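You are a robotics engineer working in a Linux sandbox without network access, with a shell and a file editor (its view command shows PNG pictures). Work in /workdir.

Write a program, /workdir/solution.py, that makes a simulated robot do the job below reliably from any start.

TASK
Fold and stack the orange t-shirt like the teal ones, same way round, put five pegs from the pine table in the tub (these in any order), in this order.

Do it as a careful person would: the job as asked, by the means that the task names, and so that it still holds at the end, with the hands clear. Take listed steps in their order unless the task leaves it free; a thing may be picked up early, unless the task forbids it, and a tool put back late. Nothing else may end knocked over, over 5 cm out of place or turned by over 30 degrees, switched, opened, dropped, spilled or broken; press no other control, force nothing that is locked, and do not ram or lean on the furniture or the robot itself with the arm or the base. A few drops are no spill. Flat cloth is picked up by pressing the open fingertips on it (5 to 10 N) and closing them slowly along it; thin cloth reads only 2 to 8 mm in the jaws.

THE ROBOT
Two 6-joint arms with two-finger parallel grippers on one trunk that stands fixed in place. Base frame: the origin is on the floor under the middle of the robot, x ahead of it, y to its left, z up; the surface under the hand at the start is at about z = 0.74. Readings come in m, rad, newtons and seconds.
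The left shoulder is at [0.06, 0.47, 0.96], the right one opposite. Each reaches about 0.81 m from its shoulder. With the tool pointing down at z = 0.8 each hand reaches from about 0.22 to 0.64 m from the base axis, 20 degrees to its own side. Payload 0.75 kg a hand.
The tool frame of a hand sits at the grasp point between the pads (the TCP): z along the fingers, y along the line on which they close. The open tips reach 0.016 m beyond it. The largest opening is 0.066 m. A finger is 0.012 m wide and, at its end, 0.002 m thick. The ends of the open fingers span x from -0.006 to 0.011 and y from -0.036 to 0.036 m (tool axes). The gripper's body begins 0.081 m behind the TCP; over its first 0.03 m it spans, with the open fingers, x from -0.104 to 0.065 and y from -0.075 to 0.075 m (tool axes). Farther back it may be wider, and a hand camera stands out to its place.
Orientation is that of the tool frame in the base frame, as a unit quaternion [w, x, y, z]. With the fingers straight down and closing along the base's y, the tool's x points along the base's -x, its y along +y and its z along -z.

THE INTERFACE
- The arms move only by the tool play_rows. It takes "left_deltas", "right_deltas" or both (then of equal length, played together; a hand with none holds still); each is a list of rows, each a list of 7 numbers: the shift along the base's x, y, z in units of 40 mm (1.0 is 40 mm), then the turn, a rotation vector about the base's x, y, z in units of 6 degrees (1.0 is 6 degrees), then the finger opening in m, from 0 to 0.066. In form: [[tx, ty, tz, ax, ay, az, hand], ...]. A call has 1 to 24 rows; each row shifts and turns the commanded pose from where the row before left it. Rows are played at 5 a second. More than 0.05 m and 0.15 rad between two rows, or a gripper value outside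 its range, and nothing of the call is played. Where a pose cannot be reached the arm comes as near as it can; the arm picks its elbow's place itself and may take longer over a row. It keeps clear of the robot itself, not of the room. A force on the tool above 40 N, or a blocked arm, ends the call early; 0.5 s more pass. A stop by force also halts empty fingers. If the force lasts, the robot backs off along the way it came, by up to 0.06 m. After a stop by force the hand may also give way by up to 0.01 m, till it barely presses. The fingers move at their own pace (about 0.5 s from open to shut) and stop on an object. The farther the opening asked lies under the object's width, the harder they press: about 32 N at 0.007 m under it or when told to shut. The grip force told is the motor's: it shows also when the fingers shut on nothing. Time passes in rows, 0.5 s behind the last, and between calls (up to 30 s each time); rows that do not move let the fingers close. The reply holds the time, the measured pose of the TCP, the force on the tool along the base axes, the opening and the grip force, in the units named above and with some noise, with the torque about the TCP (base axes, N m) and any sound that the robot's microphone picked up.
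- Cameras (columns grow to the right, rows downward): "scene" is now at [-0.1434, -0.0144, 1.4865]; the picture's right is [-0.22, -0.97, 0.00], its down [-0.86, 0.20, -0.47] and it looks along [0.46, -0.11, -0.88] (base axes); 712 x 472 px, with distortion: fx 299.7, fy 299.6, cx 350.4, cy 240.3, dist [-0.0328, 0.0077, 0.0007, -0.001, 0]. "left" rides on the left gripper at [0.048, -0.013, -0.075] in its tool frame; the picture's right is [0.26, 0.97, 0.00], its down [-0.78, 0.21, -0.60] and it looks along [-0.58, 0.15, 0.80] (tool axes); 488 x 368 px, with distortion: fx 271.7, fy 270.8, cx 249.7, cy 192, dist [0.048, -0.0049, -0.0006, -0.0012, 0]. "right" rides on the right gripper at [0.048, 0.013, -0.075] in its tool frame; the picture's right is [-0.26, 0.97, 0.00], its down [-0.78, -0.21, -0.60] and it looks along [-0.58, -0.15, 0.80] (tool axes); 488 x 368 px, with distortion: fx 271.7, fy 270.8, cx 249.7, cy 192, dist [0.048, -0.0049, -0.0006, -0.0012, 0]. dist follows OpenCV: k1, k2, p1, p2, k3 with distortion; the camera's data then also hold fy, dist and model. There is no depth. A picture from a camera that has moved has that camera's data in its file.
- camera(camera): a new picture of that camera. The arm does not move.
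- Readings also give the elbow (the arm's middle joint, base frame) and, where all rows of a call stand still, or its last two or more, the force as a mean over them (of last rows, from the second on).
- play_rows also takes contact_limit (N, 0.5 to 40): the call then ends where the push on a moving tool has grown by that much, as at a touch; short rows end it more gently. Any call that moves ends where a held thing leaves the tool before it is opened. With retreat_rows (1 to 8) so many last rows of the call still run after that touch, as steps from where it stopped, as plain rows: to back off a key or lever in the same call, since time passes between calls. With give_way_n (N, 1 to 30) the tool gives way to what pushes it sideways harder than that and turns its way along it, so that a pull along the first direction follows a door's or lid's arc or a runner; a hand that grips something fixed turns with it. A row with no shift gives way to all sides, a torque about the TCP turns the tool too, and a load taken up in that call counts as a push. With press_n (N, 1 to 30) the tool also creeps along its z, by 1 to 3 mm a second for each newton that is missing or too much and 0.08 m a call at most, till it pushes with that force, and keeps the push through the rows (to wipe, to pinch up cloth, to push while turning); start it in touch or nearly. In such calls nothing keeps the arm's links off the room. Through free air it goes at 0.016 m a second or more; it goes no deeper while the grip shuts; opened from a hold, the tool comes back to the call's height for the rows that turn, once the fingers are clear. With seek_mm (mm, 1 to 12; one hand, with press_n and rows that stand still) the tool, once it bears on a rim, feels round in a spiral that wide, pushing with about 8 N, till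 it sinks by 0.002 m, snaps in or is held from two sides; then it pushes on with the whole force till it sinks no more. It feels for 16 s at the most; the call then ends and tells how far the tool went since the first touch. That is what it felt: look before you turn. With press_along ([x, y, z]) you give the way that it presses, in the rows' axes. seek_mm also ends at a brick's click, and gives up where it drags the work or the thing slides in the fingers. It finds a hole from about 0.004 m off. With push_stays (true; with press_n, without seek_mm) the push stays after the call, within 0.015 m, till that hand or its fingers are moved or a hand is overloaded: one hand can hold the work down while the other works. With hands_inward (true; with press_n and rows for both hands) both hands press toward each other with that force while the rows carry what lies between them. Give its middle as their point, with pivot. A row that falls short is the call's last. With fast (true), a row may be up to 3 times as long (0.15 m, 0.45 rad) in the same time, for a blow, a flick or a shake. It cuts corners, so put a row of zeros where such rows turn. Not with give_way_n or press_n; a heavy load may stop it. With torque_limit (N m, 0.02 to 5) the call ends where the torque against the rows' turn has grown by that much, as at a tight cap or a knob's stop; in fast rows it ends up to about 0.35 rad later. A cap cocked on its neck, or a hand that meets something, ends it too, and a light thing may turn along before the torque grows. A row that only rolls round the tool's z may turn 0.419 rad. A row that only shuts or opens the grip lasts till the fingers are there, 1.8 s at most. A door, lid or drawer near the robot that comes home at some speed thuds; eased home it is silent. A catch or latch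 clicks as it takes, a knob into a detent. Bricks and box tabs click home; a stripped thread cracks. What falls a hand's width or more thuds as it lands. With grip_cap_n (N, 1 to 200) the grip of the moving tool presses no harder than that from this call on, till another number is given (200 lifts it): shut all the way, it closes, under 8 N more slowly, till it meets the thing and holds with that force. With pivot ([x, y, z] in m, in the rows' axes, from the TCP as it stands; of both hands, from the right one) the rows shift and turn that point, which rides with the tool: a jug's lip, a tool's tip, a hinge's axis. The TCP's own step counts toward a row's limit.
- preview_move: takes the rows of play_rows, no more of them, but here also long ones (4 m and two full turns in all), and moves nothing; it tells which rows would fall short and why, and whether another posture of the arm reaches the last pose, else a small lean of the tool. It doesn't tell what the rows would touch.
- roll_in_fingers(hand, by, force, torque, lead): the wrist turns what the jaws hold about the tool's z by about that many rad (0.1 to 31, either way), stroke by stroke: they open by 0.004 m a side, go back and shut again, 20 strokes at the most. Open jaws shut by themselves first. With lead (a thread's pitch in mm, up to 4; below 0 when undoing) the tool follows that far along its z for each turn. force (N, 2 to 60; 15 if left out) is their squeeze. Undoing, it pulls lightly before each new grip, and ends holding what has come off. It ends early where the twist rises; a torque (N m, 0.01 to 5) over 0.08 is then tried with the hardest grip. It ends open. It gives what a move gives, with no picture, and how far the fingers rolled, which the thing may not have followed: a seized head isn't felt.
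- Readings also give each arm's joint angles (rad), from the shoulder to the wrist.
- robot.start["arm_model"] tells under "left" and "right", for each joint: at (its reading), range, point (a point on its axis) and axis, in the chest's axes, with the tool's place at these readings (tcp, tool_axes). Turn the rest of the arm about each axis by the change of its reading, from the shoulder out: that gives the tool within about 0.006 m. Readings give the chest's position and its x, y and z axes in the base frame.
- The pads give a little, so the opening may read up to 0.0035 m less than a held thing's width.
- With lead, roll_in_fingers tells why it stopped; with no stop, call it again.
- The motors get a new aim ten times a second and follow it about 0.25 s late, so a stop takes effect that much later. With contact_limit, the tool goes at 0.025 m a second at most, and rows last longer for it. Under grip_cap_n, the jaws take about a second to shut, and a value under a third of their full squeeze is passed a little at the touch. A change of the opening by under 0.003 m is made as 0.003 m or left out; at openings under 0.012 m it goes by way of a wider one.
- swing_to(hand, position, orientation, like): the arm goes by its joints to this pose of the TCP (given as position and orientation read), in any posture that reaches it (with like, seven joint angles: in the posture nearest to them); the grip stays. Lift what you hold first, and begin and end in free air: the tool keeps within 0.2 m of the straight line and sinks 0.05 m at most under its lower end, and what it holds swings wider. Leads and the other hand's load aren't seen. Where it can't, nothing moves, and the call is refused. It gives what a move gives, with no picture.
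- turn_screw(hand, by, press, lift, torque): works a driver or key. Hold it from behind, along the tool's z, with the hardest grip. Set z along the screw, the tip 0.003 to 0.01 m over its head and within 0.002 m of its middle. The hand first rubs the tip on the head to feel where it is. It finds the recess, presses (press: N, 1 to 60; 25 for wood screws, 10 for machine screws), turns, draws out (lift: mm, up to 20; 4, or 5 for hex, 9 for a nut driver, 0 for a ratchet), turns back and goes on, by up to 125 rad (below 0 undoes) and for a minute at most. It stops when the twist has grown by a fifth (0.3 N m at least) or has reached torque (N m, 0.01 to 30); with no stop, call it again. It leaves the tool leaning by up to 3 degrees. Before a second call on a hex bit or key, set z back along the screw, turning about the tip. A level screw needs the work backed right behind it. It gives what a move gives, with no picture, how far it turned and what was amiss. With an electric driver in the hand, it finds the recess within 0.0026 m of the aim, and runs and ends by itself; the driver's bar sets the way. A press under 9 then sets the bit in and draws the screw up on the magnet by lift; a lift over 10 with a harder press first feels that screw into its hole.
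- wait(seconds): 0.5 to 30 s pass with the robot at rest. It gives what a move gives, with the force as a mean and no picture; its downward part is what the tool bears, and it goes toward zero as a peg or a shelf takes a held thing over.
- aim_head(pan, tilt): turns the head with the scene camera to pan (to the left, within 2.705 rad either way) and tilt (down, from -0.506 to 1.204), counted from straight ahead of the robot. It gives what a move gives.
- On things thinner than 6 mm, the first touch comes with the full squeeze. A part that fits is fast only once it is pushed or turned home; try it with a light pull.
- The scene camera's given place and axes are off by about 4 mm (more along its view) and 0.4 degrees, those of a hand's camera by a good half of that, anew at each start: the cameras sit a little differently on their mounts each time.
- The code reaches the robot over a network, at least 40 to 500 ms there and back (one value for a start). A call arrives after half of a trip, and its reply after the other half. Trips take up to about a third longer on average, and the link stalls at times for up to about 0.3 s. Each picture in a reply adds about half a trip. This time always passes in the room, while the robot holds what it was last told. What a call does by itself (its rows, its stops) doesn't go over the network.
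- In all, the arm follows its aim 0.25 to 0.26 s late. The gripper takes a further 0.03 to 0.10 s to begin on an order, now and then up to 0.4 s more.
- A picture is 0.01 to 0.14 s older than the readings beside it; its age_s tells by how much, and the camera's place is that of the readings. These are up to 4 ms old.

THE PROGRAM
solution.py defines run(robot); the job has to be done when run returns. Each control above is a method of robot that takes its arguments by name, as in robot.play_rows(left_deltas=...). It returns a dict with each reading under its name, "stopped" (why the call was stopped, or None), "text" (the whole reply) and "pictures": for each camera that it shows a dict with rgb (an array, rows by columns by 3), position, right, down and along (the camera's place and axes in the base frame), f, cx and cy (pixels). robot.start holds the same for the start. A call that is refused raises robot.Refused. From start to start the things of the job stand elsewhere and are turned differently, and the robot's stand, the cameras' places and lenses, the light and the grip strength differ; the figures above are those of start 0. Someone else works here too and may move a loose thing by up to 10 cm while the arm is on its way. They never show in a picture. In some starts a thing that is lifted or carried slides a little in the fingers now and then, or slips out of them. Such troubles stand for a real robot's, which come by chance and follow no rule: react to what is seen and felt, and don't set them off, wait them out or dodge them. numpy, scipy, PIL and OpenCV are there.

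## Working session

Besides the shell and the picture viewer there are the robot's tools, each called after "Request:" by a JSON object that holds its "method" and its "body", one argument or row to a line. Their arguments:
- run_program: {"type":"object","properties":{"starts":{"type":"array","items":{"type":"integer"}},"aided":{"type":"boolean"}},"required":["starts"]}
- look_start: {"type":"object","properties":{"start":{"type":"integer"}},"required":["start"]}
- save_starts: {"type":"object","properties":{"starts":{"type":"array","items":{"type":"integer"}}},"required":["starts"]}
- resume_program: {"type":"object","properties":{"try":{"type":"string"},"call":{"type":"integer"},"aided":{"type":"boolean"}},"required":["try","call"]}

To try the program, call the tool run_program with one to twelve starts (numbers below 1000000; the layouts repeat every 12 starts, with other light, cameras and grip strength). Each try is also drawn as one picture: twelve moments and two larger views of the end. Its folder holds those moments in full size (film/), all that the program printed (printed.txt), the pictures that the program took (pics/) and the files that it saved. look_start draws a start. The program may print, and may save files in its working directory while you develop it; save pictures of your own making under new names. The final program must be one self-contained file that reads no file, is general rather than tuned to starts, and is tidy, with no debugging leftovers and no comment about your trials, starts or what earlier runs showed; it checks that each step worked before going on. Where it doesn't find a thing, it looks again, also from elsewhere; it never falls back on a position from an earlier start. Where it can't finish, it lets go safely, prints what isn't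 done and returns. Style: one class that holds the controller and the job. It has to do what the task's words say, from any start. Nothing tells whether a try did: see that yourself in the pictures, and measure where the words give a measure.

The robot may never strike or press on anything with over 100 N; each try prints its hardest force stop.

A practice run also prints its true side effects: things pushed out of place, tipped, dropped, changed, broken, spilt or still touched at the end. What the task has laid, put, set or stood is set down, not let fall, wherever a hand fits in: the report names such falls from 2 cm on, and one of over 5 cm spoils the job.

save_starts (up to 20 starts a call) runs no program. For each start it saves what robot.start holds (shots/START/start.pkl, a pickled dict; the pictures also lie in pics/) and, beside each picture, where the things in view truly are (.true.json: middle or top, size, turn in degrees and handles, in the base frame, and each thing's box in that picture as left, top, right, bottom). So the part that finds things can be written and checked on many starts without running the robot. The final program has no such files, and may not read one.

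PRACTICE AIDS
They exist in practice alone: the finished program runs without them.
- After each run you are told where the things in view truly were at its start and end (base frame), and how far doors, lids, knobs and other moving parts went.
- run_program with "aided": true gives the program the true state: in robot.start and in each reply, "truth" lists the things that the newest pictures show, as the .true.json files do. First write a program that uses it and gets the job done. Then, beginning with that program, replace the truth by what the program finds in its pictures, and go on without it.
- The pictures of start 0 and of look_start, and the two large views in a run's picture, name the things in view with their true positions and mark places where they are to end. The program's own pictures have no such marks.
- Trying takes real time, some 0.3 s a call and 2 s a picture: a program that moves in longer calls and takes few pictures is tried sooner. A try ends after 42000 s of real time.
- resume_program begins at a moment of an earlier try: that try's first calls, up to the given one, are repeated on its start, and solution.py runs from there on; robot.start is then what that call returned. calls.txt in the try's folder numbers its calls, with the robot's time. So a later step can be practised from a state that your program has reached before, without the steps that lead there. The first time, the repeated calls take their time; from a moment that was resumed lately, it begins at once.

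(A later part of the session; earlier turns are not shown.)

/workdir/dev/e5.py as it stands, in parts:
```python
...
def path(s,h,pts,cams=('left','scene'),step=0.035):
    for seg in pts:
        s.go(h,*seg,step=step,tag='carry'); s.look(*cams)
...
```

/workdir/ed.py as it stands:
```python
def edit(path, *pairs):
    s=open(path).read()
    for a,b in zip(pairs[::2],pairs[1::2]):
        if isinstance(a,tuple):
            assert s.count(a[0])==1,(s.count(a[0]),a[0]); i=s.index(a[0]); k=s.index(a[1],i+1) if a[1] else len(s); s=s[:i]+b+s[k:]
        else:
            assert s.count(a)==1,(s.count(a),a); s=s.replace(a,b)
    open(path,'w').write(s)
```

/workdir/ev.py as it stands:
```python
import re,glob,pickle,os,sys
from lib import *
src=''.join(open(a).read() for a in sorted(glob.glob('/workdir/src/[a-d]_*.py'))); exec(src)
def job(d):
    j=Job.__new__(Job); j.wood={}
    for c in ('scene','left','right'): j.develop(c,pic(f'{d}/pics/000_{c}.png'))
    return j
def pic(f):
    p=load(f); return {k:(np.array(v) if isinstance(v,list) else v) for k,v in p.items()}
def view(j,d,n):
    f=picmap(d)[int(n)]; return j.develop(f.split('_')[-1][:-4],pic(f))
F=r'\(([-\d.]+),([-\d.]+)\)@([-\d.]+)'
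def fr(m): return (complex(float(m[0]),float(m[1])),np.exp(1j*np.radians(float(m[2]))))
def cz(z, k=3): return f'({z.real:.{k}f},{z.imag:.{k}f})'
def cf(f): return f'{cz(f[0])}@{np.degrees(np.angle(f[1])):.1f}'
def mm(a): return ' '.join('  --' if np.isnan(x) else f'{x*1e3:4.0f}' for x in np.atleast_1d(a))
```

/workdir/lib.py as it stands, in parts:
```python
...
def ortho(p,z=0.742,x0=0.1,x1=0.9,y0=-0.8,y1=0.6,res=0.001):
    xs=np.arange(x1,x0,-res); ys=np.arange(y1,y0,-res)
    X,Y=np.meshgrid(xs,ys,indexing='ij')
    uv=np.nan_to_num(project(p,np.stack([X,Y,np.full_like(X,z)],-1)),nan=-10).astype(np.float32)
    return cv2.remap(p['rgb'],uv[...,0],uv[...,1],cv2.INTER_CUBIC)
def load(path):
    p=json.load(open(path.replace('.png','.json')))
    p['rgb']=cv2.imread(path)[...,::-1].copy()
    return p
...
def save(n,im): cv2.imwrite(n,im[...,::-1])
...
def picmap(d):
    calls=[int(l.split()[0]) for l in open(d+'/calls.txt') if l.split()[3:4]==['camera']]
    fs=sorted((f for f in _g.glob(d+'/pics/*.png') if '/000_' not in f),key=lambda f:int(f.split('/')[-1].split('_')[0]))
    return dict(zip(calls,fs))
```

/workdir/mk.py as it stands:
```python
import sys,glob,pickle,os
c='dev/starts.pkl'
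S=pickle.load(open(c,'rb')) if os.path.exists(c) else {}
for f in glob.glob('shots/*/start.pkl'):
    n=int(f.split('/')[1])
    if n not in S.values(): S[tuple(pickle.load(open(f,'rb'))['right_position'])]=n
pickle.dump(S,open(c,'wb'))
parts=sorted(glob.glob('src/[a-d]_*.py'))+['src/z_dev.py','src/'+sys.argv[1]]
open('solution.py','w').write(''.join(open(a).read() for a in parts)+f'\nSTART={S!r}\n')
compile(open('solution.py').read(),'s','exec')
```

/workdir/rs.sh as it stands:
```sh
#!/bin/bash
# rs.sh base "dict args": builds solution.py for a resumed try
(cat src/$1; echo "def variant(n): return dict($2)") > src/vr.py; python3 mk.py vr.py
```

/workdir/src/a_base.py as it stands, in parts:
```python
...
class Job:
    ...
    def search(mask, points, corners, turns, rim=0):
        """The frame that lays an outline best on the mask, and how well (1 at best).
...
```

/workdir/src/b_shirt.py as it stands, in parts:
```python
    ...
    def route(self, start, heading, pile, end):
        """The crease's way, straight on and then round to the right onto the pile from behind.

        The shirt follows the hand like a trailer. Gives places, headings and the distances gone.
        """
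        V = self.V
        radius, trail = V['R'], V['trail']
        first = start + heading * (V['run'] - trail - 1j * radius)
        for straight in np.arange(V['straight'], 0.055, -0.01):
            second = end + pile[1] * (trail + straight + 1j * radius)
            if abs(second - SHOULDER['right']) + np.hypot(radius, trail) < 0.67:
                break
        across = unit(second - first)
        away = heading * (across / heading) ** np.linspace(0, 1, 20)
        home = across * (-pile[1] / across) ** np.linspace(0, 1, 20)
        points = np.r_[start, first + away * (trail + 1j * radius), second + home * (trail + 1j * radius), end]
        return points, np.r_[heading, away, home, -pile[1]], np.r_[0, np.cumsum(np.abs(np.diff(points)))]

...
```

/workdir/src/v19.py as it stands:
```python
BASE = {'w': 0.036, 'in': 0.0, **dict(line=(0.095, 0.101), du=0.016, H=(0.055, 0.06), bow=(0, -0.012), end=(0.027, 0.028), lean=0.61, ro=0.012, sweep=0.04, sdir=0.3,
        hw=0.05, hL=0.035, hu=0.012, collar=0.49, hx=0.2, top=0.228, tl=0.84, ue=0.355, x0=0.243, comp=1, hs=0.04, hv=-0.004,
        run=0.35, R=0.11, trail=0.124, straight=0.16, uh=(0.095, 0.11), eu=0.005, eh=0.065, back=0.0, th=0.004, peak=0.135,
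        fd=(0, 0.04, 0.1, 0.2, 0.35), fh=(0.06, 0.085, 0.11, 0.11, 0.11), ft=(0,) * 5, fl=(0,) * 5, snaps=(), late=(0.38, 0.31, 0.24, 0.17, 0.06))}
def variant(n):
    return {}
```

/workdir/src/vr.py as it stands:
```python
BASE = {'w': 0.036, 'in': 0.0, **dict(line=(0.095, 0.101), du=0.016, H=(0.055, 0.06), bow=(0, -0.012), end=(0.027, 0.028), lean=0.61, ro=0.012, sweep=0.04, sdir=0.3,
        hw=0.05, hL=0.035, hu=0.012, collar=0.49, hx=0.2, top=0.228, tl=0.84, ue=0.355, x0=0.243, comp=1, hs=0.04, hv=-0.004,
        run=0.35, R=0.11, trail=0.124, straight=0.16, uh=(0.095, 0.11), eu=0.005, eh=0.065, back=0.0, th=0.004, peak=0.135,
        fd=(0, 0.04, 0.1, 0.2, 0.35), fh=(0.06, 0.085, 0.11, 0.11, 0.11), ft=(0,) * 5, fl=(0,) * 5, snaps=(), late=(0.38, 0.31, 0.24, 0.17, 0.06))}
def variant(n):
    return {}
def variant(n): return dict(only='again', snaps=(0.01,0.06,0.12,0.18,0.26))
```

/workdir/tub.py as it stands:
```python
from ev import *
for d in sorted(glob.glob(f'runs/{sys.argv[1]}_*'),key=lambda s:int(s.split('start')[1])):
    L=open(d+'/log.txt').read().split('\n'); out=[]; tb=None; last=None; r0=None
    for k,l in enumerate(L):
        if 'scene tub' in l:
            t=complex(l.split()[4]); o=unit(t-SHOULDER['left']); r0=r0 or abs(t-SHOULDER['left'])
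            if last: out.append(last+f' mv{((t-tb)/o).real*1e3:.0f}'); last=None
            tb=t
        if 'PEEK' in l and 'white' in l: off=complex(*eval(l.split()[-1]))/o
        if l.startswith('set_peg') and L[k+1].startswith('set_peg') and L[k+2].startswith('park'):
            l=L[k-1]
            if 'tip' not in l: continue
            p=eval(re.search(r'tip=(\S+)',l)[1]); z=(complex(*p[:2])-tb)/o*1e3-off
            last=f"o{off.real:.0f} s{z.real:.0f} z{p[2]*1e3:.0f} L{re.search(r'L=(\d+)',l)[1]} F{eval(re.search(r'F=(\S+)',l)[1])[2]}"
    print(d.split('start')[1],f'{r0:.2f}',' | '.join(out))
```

View /tmp/e.png

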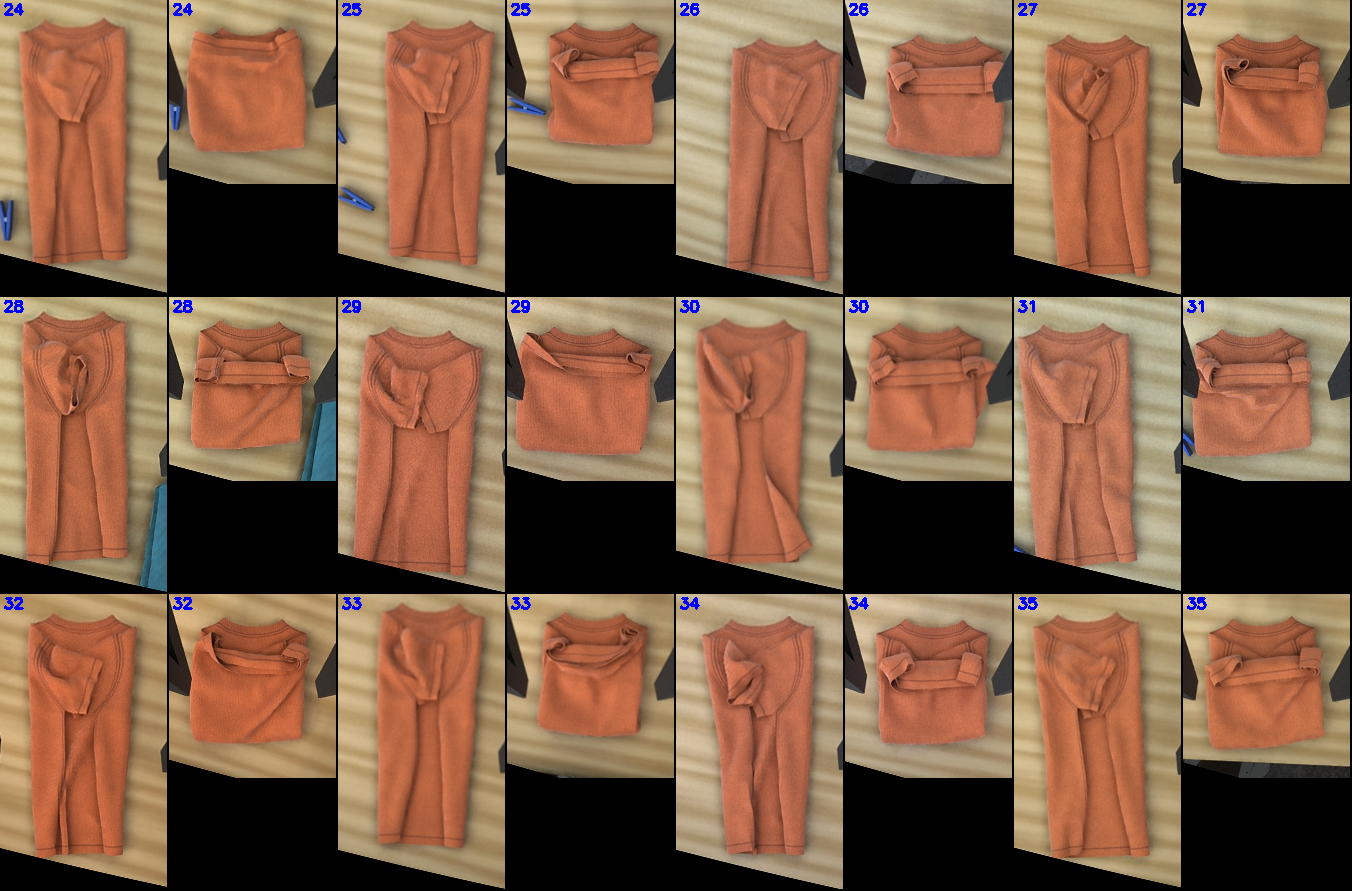

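Request:
{"method": "resume_program", "body": {
  "try": "019_start29",
  "call": 69,
  "aided": true
}}

```text
start 29: the program ran to its end; ended at 183 s after 69 calls; force stops 0; side effects: none; picture: runs/020_start29/film.png
truly, at the start (base frame, m): orange t-shirt middle [0.43, -0.168, 0.742], its own corners (two of the hem, then the upper outer ends) [[0.209, -0.348, 0.742], [0.189, -0.016, 0.742], [0.529, 0.091, 0.743], [0.56, -0.412, 0.743]], the middle of its top edge [0.632, -0.155, 0.742], 100% lying open; peg middle [0.568, 0.142, 0.748], turned 24.0 degrees; peg tub top [0.572, 0.384, 0.744], turned 38.0 degrees; peg middle [0.341, 0.242, 0.748], turned -97.0 degrees; peg middle [0.289, 0.104, 0.748], turned -61.0 degrees; peg middle [0.696, 0.165, 0.748], turned 57.0 degrees; peg middle [0.255, 0.244, 0.748], turned 159.0 degrees; tub middle [0.572, 0.384, 0.762], turned 38.0 degrees
truly, at the end (base frame, m): orange t-shirt middle [0.362, -0.522, 0.796], its own corners (two of the hem, then the upper outer ends) [[0.475, -0.467, 0.783], [0.453, -0.628, 0.781], [0.395, -0.506, 0.796], [0.39, -0.536, 0.797]], the middle of its top edge [0.467, -0.528, 0.783], 27% lying open; peg middle [0.568, 0.142, 0.748], turned 24.0 degrees; peg tub top [0.572, 0.384, 0.744], turned 38.0 degrees; peg middle [0.341, 0.242, 0.748], turned -97.0 degrees; peg middle [0.289, 0.104, 0.748], turned -61.0 degrees; peg middle [0.696, 0.165, 0.748], turned 57.0 degrees; peg middle [0.255, 0.244, 0.748], turned 159.0 degrees; folded teal t-shirt middle [0.366, -0.521, 0.771], turned -92.0 degrees; folded teal t-shirt middle [0.367, -0.523, 0.75], turned -96.0 degrees; tub middle [0.572, 0.384, 0.762], turned 38.0 degrees
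```

```bash
cd /workdir; cat > side.py <<'EOF'
import sys,os; sys.path.insert(0,'/workdir')
from ev import *
rows=[]
for d in sys.argv[1:]:
    d='runs/'+d; L=open(d+'/log.txt').read(); pm=picmap(d); a=[];b=[]; off=min(k for k in pm if k>0)-min(int(x) for x in re.findall(r'FIND #(\d+)',L))
    for m in re.finditer(r'tip=\[([-\d.]+),([-\d.]+),([-\d.]+)\].* L=(\d+).* o=([\d.]+).*\n(?: +!!.*\n)* +SNAP carry (\d+)\n +SNAP side (\d+)',L):
        x,y=float(m[1]),float(m[2]); x=0.5*x+0.22
        im=ortho(load(pm[int(m[6])+off]),0.785,x-0.165,x+0.165,y-0.17,y+0.17,0.0017)[:190,:190]; a.append(np.clip(im*(200/np.percentile(im[...,0],90)),0,255).astype(np.uint8))
        im=load(pm[int(m[7])+off])['rgb']; b.append(cv2.resize(im[:230,50:],(190,100),interpolation=cv2.INTER_AREA))
    rows+=[np.hstack(a),np.hstack(b)]
save('/tmp/a.png',np.vstack(rows))
EOF
ls runs/020_start29/pics | head -5; grep -m3 FIND runs/020_start29/log.txt; grep -A12 "def picmap" lib.py; python3 side.py 020_start29
```

```text
087_scene.json
087_scene.png
092_scene.json
092_scene.png
094_right.json
   FIND #5 scene orange (0.041,-0.202)@6.2 mid (0.377,-0.165) [21.0, -9.0] 0.90 0.79
   FIND #5 scene teal (0.036,-0.504)@-5.1 mid (0.372,-0.534) [-5.0, -4.0] 0.94 0.92
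   FIND #9 right teal (0.037,-0.483)@-7.2 mid (0.372,-0.526) [-6.0, -5.0] 0.82 0.94
def picmap(d):
    calls=[int(l.split()[0]) for l in open(d+'/calls.txt') if l.split()[3:4]==['camera']]
    fs=sorted((f for f in _g.glob(d+'/pics/*.png') if '/000_' not in f),key=lambda f:int(f.split('/')[-1].split('_')[0]))
    return dict(zip(calls,fs))Traceback (most recent call last):
  File "/workdir/side.py", line 9, in <module>
    im=load(pm[int(m[7])+off])['rgb']; b.append(cv2.resize(im[:230,50:],(190,100),interpolation=cv2.INTER_AREA))
            ~~^^^^^^^^^^^^^^^
KeyError: 31
```

View /tmp/a.png

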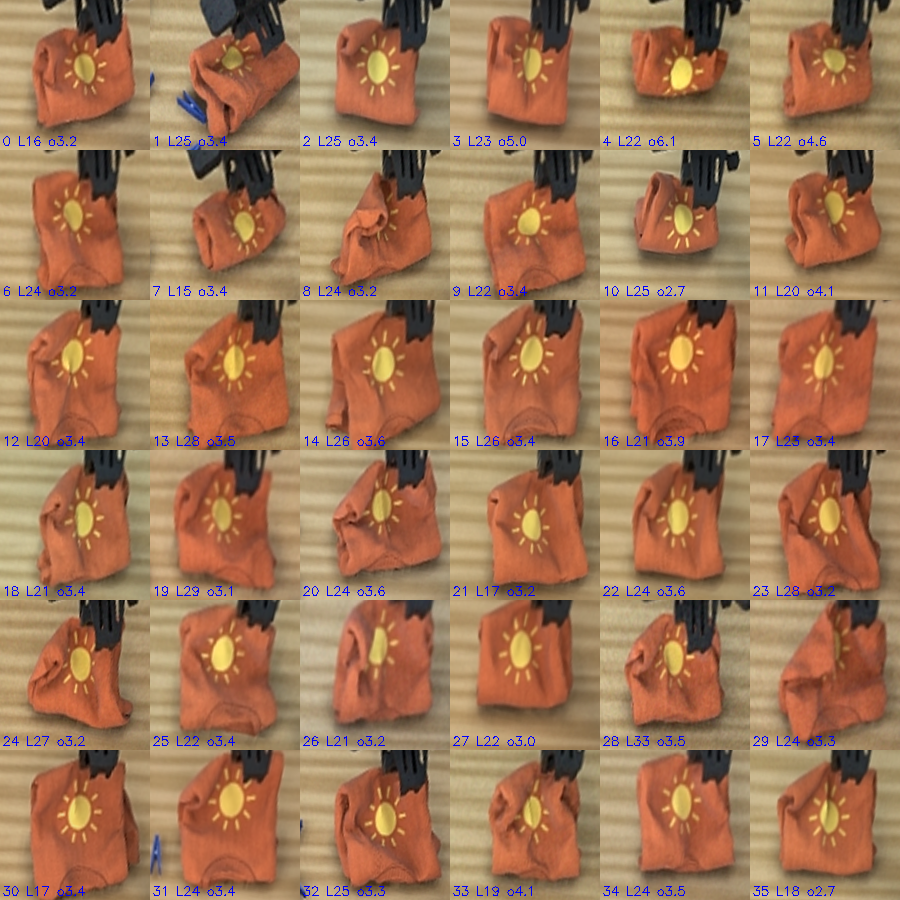

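```bash
cd /workdir; sed -n '68,76p' runs/020_start29/calls.txt; python3 - <<'EOF'
from ed import edit
edit('lib.py',"    return dict(zip(calls,fs))","""    off=0
    if len(calls)>len(fs):
        import re as _r
        calls=calls[-len(fs):]; off=calls[0]-int(_r.search(r'FIND #(\\d+)',open(d+'/log.txt').read())[1])
    return dict(zip([c-off for c in calls],fs))""")
EOF
rm /tmp/a.png; python3 side.py 020_start29
```

```text
68 110.8 s play_rows
69 110.9 s camera
70 112.0 s play_rows
71 112.8 s swing_to
72 113.6 s swing_to
73 114.6 s aim_head
74 114.7 s camera
75 117.4 s play_rows
76 117.5 s cameraTraceback (most recent call last):
  File "/workdir/side.py", line 8, in <module>
    im=ortho(load(pm[int(m[6])+off]),0.785,x-0.165,x+0.165,y-0.17,y+0.17,0.0017)[:190,:190]; a.append(np.clip(im*(200/np.percentile(im[...,0],90)),0,255).astype(np.uint8))
                  ~~^^^^^^^^^^^^^^^
KeyError: 32
```

View /tmp/a.png

```text
The path /tmp/a.png does not exist. Please provide a valid path.
```

```bash
cd /workdir; ls runs/020_start29/pics/*.png | xargs -n1 basename | tr '\n' ' '; awk '$1>69 && $4=="camera"{printf $1-69" "}' runs/020_start29/calls.txt
```

```text
087_scene.png 092_scene.png 094_right.png 096_right.png 100_right.png 102_right.png 109_right.png 111_right.png 113_right.png 123_scene.png 124_left.png 126_scene.png 127_left.png 129_scene.png 130_left.png 132_scene.png 133_left.png 135_scene.png 136_left.png 138_scene.png 139_left.png 141_scene.png 142_scene.png 144_scene.png 146_scene.png 148_scene.png 150_scene.png 152_scene.png 154_scene.png 158_scene.png 160_right.png 5 7 9 12 14 19 21 23 32 33 35 36 38 39 41 42 44 45 47 48 50 51 53 55 57 59 61 63 67 69 
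```

```bash
cd /workdir; python3 - <<'EOF'
from ed import edit
edit('lib.py',("        import re as _r","    return dict(zip([c-off"),"        calls=calls[-len(fs):]; off=calls[0]\n")
EOF
python3 side.py 020_start29
```

```text
(no output)
```

View /tmp/a.png

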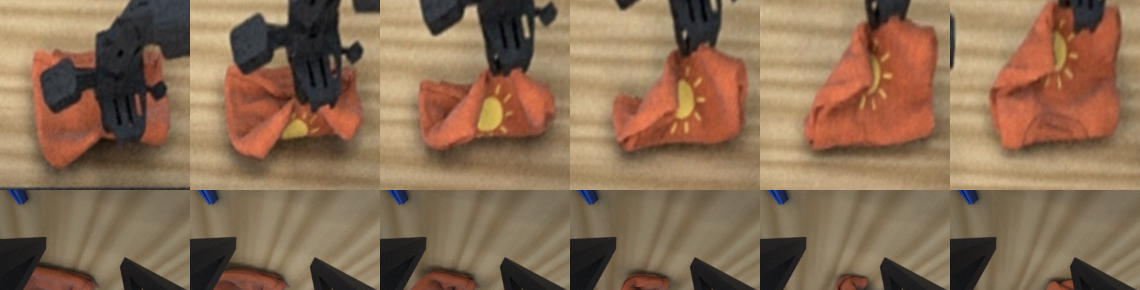

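```bash
cd /workdir; sed -i 's/im\[:230,50:\],(190,100)/im[:157:-1,400:60:-1],(190,120)/' side.py; python3 side.py 020_start29; grep -E "^(pinch|press|grip_c|stack)|PEEK|aside" runs/020_start29/log.txt | cut -c1-120
```

```text
   PEEK #12 right teal 21 [7, 11] (-0.9,7.1)
   PEEK #14 right teal 21 [9, 12] (-7.4,13.4)
grip_crea #15 t=130/15 l tip=[0.392,0.086,0.089] lag=[0,2,11] L=19 F=[-10,10,4] o=66.0 g=0 
   PEEK #19 right orange 22 [10, 10] (4.6,17.8)
   PEEK #21 right orange 22 [10, 11] (-10.9,5.3)
pinch     #22 t=143/26 r tip=[0.278,-0.168,0.04] lag=[2,4,9] L=2 F=[3,2,5] o=50.1 g=0 
   PEEK #23 right orange 23 [0, 20] (-8.2,-0.9)
pinch     #24 t=144/27 r tip=[0.267,-0.168,0.035] lag=[5,4,10] L=2 F=[3,3,6] o=50.1 g=0 
press     #25 t=145/38 r tip=[0.269,-0.168,0.004] lag=[5,5,6] L=1 F=[-3,-2,12] o=49.8 g=0 
press     #26 t=146/50 r tip=[0.27,-0.167,0.004] lag=[4,4,5] L=1 F=[0,0,14] o=49.8 g=0 
pinch     #27 t=150/94 r tip=[0.271,-0.168,0.004] lag=[3,4,6] L=1 F=[-2,-2,13] o=3.3 g=33 
pinch     #28 t=151/107 r tip=[0.271,-0.168,0.004] lag=[3,4,4] L=1 F=[-1,0,17] o=3.3 g=33 
grip_crea #29 t=152/116 r tip=[0.268,-0.172,0.015] lag=[6,8,10] L=2 F=[2,2,-8] o=3.3 g=33 
   NOTE #29 aside -0.003 end 0.236+0.013j
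stack     #30 t=152/123 r tip=[0.271,-0.167,0.052] lag=[3,4,8] L=1 F=[0,-3,-9] o=3.3 g=32 
```

View /tmp/a.png

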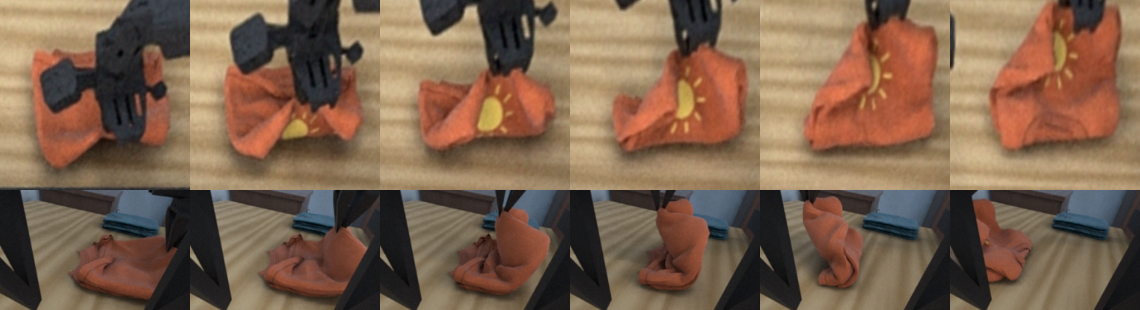

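```bash
cd /workdir; ./rs.sh v19.py "only='again', snaps=(0.01,0.06,0.12,0.18,0.26), quit=6, fh=(0.035,0.048,0.06,0.065,0.065)"
```

```text
(no output)
```

Request:
{"method": "resume_program", "body": {
  "try": "019_start29",
  "call": 69,
  "aided": true
}}

```text
start 29: the program ran to its end; ended at 159 s after 47 calls; force stops 0; side effects: orange tee is still touched; picture: runs/021_start29/film.png
truly, at the start (base frame, m): orange t-shirt middle [0.43, -0.168, 0.742], its own corners (two of the hem, then the upper outer ends) [[0.209, -0.348, 0.742], [0.189, -0.016, 0.742], [0.529, 0.091, 0.743], [0.56, -0.412, 0.743]], the middle of its top edge [0.632, -0.155, 0.742], 100% lying open; peg middle [0.568, 0.142, 0.748], turned 24.0 degrees; peg tub top [0.572, 0.384, 0.744], turned 38.0 degrees; peg middle [0.341, 0.242, 0.748], turned -97.0 degrees; peg middle [0.289, 0.104, 0.748], turned -61.0 degrees; peg middle [0.696, 0.165, 0.748], turned 57.0 degrees; peg middle [0.255, 0.244, 0.748], turned 159.0 degrees; tub middle [0.572, 0.384, 0.762], turned 38.0 degrees
truly, at the end (base frame, m): orange t-shirt middle [0.611, -0.132, 0.762], its own corners (two of the hem, then the upper outer ends) [[0.67, -0.204, 0.777], [0.676, -0.041, 0.767], [0.629, -0.141, 0.749], [0.622, -0.119, 0.745]], the middle of its top edge [0.698, -0.119, 0.742], 22% lying open; peg tub top [0.572, 0.384, 0.744], turned 38.0 degrees; peg middle [0.341, 0.242, 0.748], turned -97.0 degrees; peg middle [0.289, 0.104, 0.748], turned -61.0 degrees; peg middle [0.696, 0.165, 0.748], turned 57.0 degrees; peg middle [0.255, 0.244, 0.748], turned 159.0 degrees; tub middle [0.572, 0.384, 0.762], turned 38.0 degrees
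```

```bash
cd /workdir; ./rs.sh v19.py "only='again', snaps=(0.01,0.06,0.12,0.18,0.26), quit=6, fh=(0.06,0.11,0.15,0.15,0.06)"
```

```text
(no output)
```

Request:
{"method": "resume_program", "body": {
  "try": "019_start29",
  "call": 69,
  "aided": true
}}

```text
start 29: the program ran to its end; ended at 165 s after 48 calls; force stops 0; side effects: orange tee is still touched; picture: runs/022_start29/film.png
truly, at the start (base frame, m): orange t-shirt middle [0.43, -0.168, 0.742], its own corners (two of the hem, then the upper outer ends) [[0.209, -0.348, 0.742], [0.189, -0.016, 0.742], [0.529, 0.091, 0.743], [0.56, -0.412, 0.743]], the middle of its top edge [0.632, -0.155, 0.742], 100% lying open; peg middle [0.568, 0.142, 0.748], turned 24.0 degrees; peg tub top [0.572, 0.384, 0.744], turned 38.0 degrees; peg middle [0.341, 0.242, 0.748], turned -97.0 degrees; peg middle [0.289, 0.104, 0.748], turned -61.0 degrees; peg middle [0.696, 0.165, 0.748], turned 57.0 degrees; peg middle [0.255, 0.244, 0.748], turned 159.0 degrees; tub middle [0.572, 0.384, 0.762], turned 38.0 degrees
truly, at the end (base frame, m): orange t-shirt middle [0.552, -0.138, 0.76], its own corners (two of the hem, then the upper outer ends) [[0.514, -0.217, 0.741], [0.472, -0.061, 0.742], [0.521, -0.148, 0.748], [0.522, -0.124, 0.756]], the middle of its top edge [0.472, -0.135, 0.742], 23% lying open; peg tub top [0.572, 0.384, 0.744], turned 38.0 degrees; peg middle [0.341, 0.242, 0.748], turned -97.0 degrees; peg middle [0.289, 0.104, 0.748], turned -61.0 degrees; peg middle [0.696, 0.165, 0.748], turned 57.0 degrees; peg middle [0.255, 0.244, 0.748], turned 159.0 degrees; tub middle [0.572, 0.384, 0.762], turned 38.0 degrees
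```

```bash
cd /workdir; rm /tmp/a.png; python3 side.py $(ls runs | tail -2)
```

```text
(no output)
```

View /tmp/a.png

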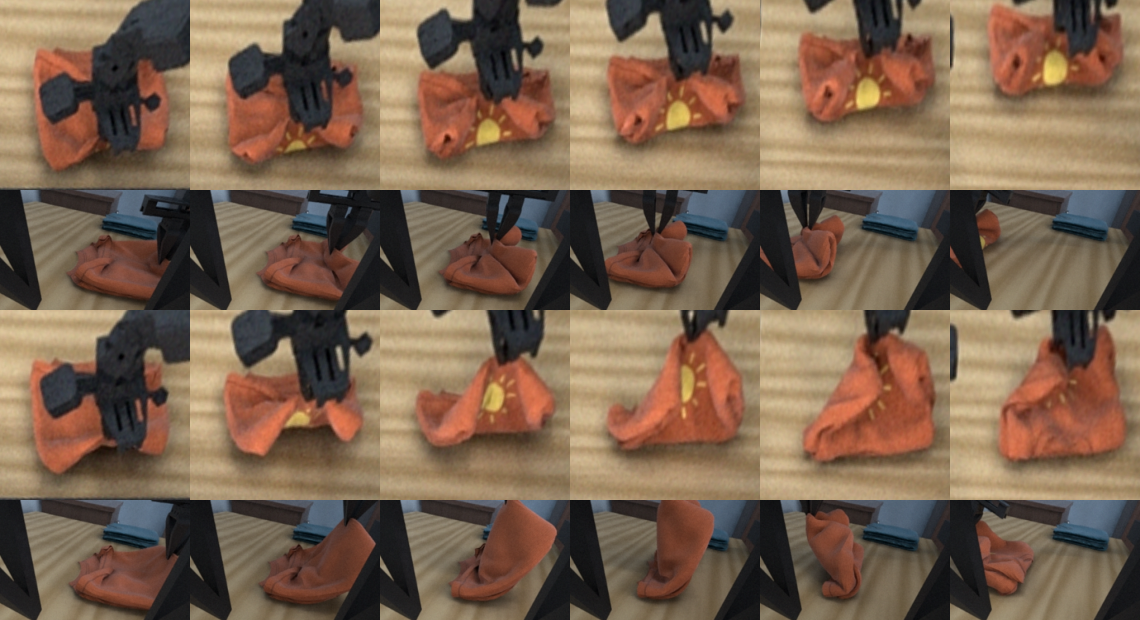

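```bash
cd /workdir; ./rs.sh v19.py "only='again', snaps=(0.06,0.12,0.18,0.26), quit=5, fl=(0,-0.3,-0.7,-0.5,-0.2)"
```

```text
(no output)
```

Request:
{"method": "resume_program", "body": {
  "try": "019_start29",
  "call": 69
}}

```text
start 29: the program ran to its end; ended at 160 s after 45 calls; force stops 0; side effects: orange tee is still touched; picture: runs/023_start29/film.png
truly, at the start (base frame, m): orange t-shirt middle [0.43, -0.168, 0.742], its own corners (two of the hem, then the upper outer ends) [[0.209, -0.348, 0.742], [0.189, -0.016, 0.742], [0.529, 0.091, 0.743], [0.56, -0.412, 0.743]], the middle of its top edge [0.632, -0.155, 0.742], 100% lying open; peg middle [0.568, 0.142, 0.748], turned 24.0 degrees; peg tub top [0.572, 0.384, 0.744], turned 38.0 degrees; peg middle [0.341, 0.242, 0.748], turned -97.0 degrees; peg middle [0.289, 0.104, 0.748], turned -61.0 degrees; peg middle [0.696, 0.165, 0.748], turned 57.0 degrees; peg middle [0.255, 0.244, 0.748], turned 159.0 degrees; tub middle [0.572, 0.384, 0.762], turned 38.0 degrees
truly, at the end (base frame, m): orange t-shirt middle [0.572, -0.131, 0.77], its own corners (two of the hem, then the upper outer ends) [[0.532, -0.215, 0.741], [0.515, -0.067, 0.748], [0.541, -0.149, 0.751], [0.535, -0.12, 0.761]], the middle of its top edge [0.499, -0.13, 0.742], 23% lying open; peg tub top [0.572, 0.384, 0.744], turned 38.0 degrees; peg middle [0.341, 0.242, 0.748], turned -97.0 degrees; peg middle [0.289, 0.104, 0.748], turned -61.0 degrees; peg middle [0.696, 0.165, 0.748], turned 57.0 degrees; peg middle [0.255, 0.244, 0.748], turned 159.0 degrees; tub middle [0.572, 0.384, 0.762], turned 38.0 degrees
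```

```bash
cd /workdir; ./rs.sh v19.py "only='again', snaps=(0.06,0.12,0.18,0.26), quit=5, ft=(0,-0.2,-0.4,-0.6,-0.6)"
```

```text
(no output)
```

Request:
{"method": "resume_program", "body": {
  "try": "019_start29",
  "call": 69
}}

```text
start 29: the program ran to its end; ended at 158 s after 44 calls; force stops 0; side effects: orange tee is still touched; picture: runs/024_start29/film.png
truly, at the start (base frame, m): orange t-shirt middle [0.43, -0.168, 0.742], its own corners (two of the hem, then the upper outer ends) [[0.209, -0.348, 0.742], [0.189, -0.016, 0.742], [0.529, 0.091, 0.743], [0.56, -0.412, 0.743]], the middle of its top edge [0.632, -0.155, 0.742], 100% lying open; peg middle [0.568, 0.142, 0.748], turned 24.0 degrees; peg tub top [0.572, 0.384, 0.744], turned 38.0 degrees; peg middle [0.341, 0.242, 0.748], turned -97.0 degrees; peg middle [0.289, 0.104, 0.748], turned -61.0 degrees; peg middle [0.696, 0.165, 0.748], turned 57.0 degrees; peg middle [0.255, 0.244, 0.748], turned 159.0 degrees; tub middle [0.572, 0.384, 0.762], turned 38.0 degrees
truly, at the end (base frame, m): orange t-shirt middle [0.561, -0.128, 0.779], its own corners (two of the hem, then the upper outer ends) [[0.544, -0.21, 0.741], [0.539, -0.062, 0.751], [0.542, -0.143, 0.748], [0.537, -0.118, 0.756]], the middle of its top edge [0.519, -0.135, 0.741], 19% lying open; peg middle [0.568, 0.142, 0.748], turned 24.0 degrees; peg tub top [0.572, 0.384, 0.744], turned 38.0 degrees; peg middle [0.341, 0.242, 0.748], turned -97.0 degrees; peg middle [0.289, 0.104, 0.748], turned -61.0 degrees; peg middle [0.696, 0.165, 0.748], turned 57.0 degrees; peg middle [0.255, 0.244, 0.748], turned 159.0 degrees; tub middle [0.572, 0.384, 0.762], turned 38.0 degrees
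```

```bash
cd /workdir; rm /tmp/a.png; python3 side.py $(ls runs | tail -2); for d in $(ls runs | tail -2); do grep ^tow runs/$d/log.txt | cut -c1-90; done
```

```text
tow       #31 t=154/167 r tip=[0.338,-0.157,0.084] lag=[-2,5,9] L=26 F=[-13,-11,1] o=3.3 g
tow       #34 t=155/187 r tip=[0.391,-0.148,0.1] lag=[0,3,10] L=38 F=[-23,-15,0] o=3.3 g=3
tow       #37 t=157/205 r tip=[0.452,-0.143,0.093] lag=[1,2,17] L=24 F=[12,8,-5] o=3.3 g=3
tow       #40 t=158/222 r tip=[0.528,-0.139,0.083] lag=[5,6,27] L=11 F=[27,16,-3] o=3.3 g=
tow       #43 t=160/236 r tip=[0.621,-0.128,0.086] lag=[6,9,24] L=25 F=[3,1,4] o=3.3 g=33 
tow       #30 t=152/93 r tip=[0.332,-0.157,0.086] lag=[2,4,7] L=1 F=[-10,-11,0] o=3.0 g=33
tow       #33 t=154/114 r tip=[0.394,-0.151,0.102] lag=[0,5,8] L=2 F=[-12,-12,0] o=3.0 g=3
tow       #36 t=155/137 r tip=[0.45,-0.142,0.099] lag=[2,3,11] L=2 F=[-16,-13,-1] o=3.0 g=
tow       #39 t=156/159 r tip=[0.534,-0.133,0.098] lag=[0,2,12] L=3 F=[-23,-16,0] o=3.0 g=
tow       #42 t=158/184 r tip=[0.621,-0.125,0.092] lag=[1,2,18] L=24 F=[-25,-14,1] o=3.0 g
```

View /tmp/a.png

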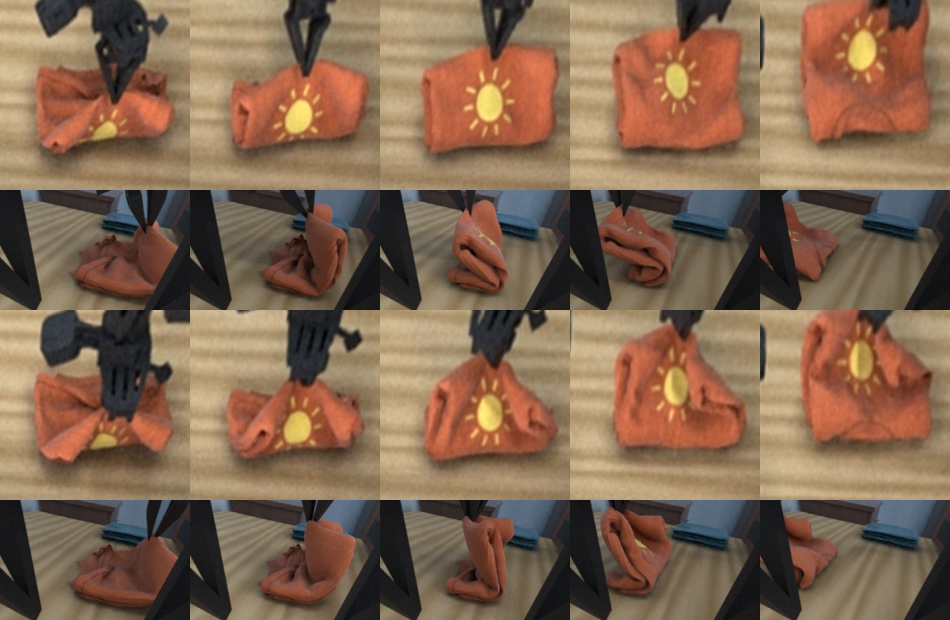

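```bash
cd /workdir; grep -B2 -A1 stopped runs/019_start*/log.txt | cut -c1-190 | sed 's/runs.019_start//; s/.log.txt//'; python3 tub.py 019; python3 - <<'EOF'
import re,glob,numpy as np,collections
T=collections.defaultdict(list)
for f in glob.glob('runs/01[79]_*/log.txt'):
    for l in open(f):
        m=re.match(r'(\w+) .* (\w) tip.*F=(\S+)',l)
        if m: T[m[1]+' '+m[2]].append(np.linalg.norm(eval(m[3])))
print({k:np.round(sorted(v)[-3:]).astype(int).tolist() for k,v in T.items() if max(v)>25})
EOF
```

```text
24-set_peg   #146 t=292/2480 l tip=[0.747,0.262,0.032] lag=[5,-1,11] L=41 F=[17,-6,0] o=22.7 g=0 
24-set_peg   #147 t=294/2482 l tip=[0.758,0.259,0.108] lag=[1,-1,20] L=40 F=[-6,2,-9] o=22.7 g=0 
24:park      #148 t=296/2482 l tip=[0.757,0.261,0.12] lag=[0,0,8] L=41 F=[-36,12,-1] o=62.6 g=0 stopped in row 2 (left hand): the force on the tool passed its limit at 
24-   SWING left [-3.  0.  4.] [-0.051, -0.504, 0.0, 2.14, 0.003, 1.522, -0.061] None
--
32-take_peg  #188 t=359/2492 l tip=[0.562,0.069,0.015] lag=[10,-5,13] L=20 F=[0,1,5] o=48.1 g=0 
32-take_peg  #189 t=360/2493 l tip=[0.57,0.064,0.013] lag=[7,-2,7] L=21 F=[-24,19,4] o=48.1 g=0 
32:take_peg  #190 t=362/2494 l tip=[0.573,0.062,0.016] lag=[0,0,8] L=21 F=[-3,2,2] o=0.0 g=25 stopped in row 3 (left hand): the force on the tool passed its limit at 40
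32-take_peg  #191 t=363/2495 l tip=[0.573,0.063,0.016] lag=[-1,-1,8] L=21 F=[0,0,1] o=48.8 g=0 
24 0.71 o4 s27 z32 L47 F6 mv-0 | o4 s2 z29 L41 F6 mv-1 | o4 s-16 z32 L35 F6 mv-4 | o4 s16 z30 L47 F5 mv0 | o4 s-3 z33 L38 F8 mv0
25 0.70 o2 s20 z26 L46 F9 mv-0 | o1 s7 z31 L38 F10 mv-7 | o2 s-17 z26 L28 F5 mv-2 | o2 s1 z39 L35 F12 mv0
26 0.58 o-27 s22 z10 L12 F9 mv0 | o-26 s6 z24 L1 F17 mv0 | o-26 s-14 z24 L1 F16 mv-1 | o-28 s18 z29 L13 F13 mv0 | o-27 s-4 z29 L2 F8 mv1
27 0.65 o-12 s21 z11 L24 F8 mv-0 | o-12 s1 z13 L18 F8 mv0 | o-12 s-13 z25 L14 F13 mv0 | o-12 s18 z30 L23 F9 mv0 | o-12 s-3 z30 L17 F12 mv1
28 0.67 o7 s24 z25 L38 F10 mv-5 | o6 s1 z15 L29 F10 mv-9 | o6 s-13 z21 L22 F10 mv-9 | o6 s16 z33 L29 F9 mv0 | o6 s-1 z33 L22 F11 mv0
29 0.54 o-15 s15 z11 L14 F14 mv0 | o-16 s-1 z12 L1 F6 mv0 | o-15 s-12 z26 L1 F10 mv-1 | o-15 s16 z33 L15 F16 mv1 | o-16 s1 z33 L0 F16 mv0
30 0.71 o-14 s22 z23 L46 F6 mv-4 | o-13 s1 z23 L35 F6 mv-2 | o-13 s-18 z29 L30 F6 mv-4 | o-13 s18 z29 L40 F8 mv0 | o-12 s-3 z30 L32 F6 mv0
31 0.70 o-21 s24 z13 L37 F7 mv-7 | o-18 s2 z19 L29 F7 mv-13 | o-19 s-18 z27 L19 F6 mv-6 | o-12 s21 z32 L32 F9 mv0 | o-11 s-1 z34 L26 F11 mv0
32 0.66 o-21 s21 z14 L26 F9 mv-1 | o-21 s1 z12 L19 F9 mv0 | o-22 s-17 z15 L14 F7 mv-9 | o-21 s18 z32 L23 F11 mv0 | o-21 s-0 z32 L16 F12 mv0
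33 0.43 o-1 s22 z13 L13 F5 mv0 | o-2 s5 z17 L2 F5 mv0 | o-3 s-17 z19 L2 F5 mv0 | o-2 s12 z23 L13 F5 mv0 | o-3 s-4 z30 L1 F17 mv0
34 0.71 o-3 s25 z29 L47 F7 mv1 | o-2 s5 z28 L40 F6 mv0 | o-2 s-16 z27 L34 F6 mv-3 | o-0 s18 z34 L47 F8 mv3 | o0 s2 z39 L40 F12 mv3
35 0.69 o-7 s21 z8 L37 F6 mv-8 | o-6 s4 z16 L30 F10 mv-14 | o-7 s-19 z22 L19 F4 mv-6 | o-7 s18 z27 L27 F9 mv0 | o-7 s-4 z29 L21 F9 mv-0
{'park l': [15, 15, 38], 'pinch r': [31, 31, 31], 'press r': [34, 34, 37], 'lay_over r': [31, 32, 32], 'slide r': [31, 32, 33], 'watch r': [29, 30, 30], 'pinch l': [25, 26, 28], 'press l': [33, 34, 35], 'fold_hem l': [30, 31, 31], 'let_go l': [30, 31, 33], 'sight_cre r': [23, 29, 31], 'tow r': [33, 33, 33], 'take_peg l': [34, 34, 38], 'store_peg l': [33, 34, 34], 'set_peg l': [35, 35, 36], 'slide l': [26, 27, 28]}
```

```bash
cd /workdir; sed -i "s/np.hypot(radius, trail) < 0.67:/np.hypot(radius, trail) < V['reach']:/" src/b_shirt.py; python3 - <<'EOF'
from ed import edit
edit('src/v19.py',"fl=(0,) * 5","fl=(0, -0.3, -0.7, -0.5, -0.2), reach=0.67","    return {}","""    k = (n or 0) % 12; V = dict(only='shirt')
    if k % 2: V.update(R=0.08, straight=0.22, reach=0.68)
    if k % 4 >= 2: V.update(uh=(0.08, 0.1), hs=0)
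    return V""")
EOF
python3 mk.py v19.py; python3 dry.py 1,3 | tail -5
```

```text
   reach left [ 0.429 -0.174  0.777] 0.595 fold_hem shirt
   reach left [ 0.434 -0.173  0.777] 0.597 fold_hem shirt
   reach left [ 0.434 -0.173  0.777] 0.597 let_go fold_hem
1 rows 816
3 rows 789
```

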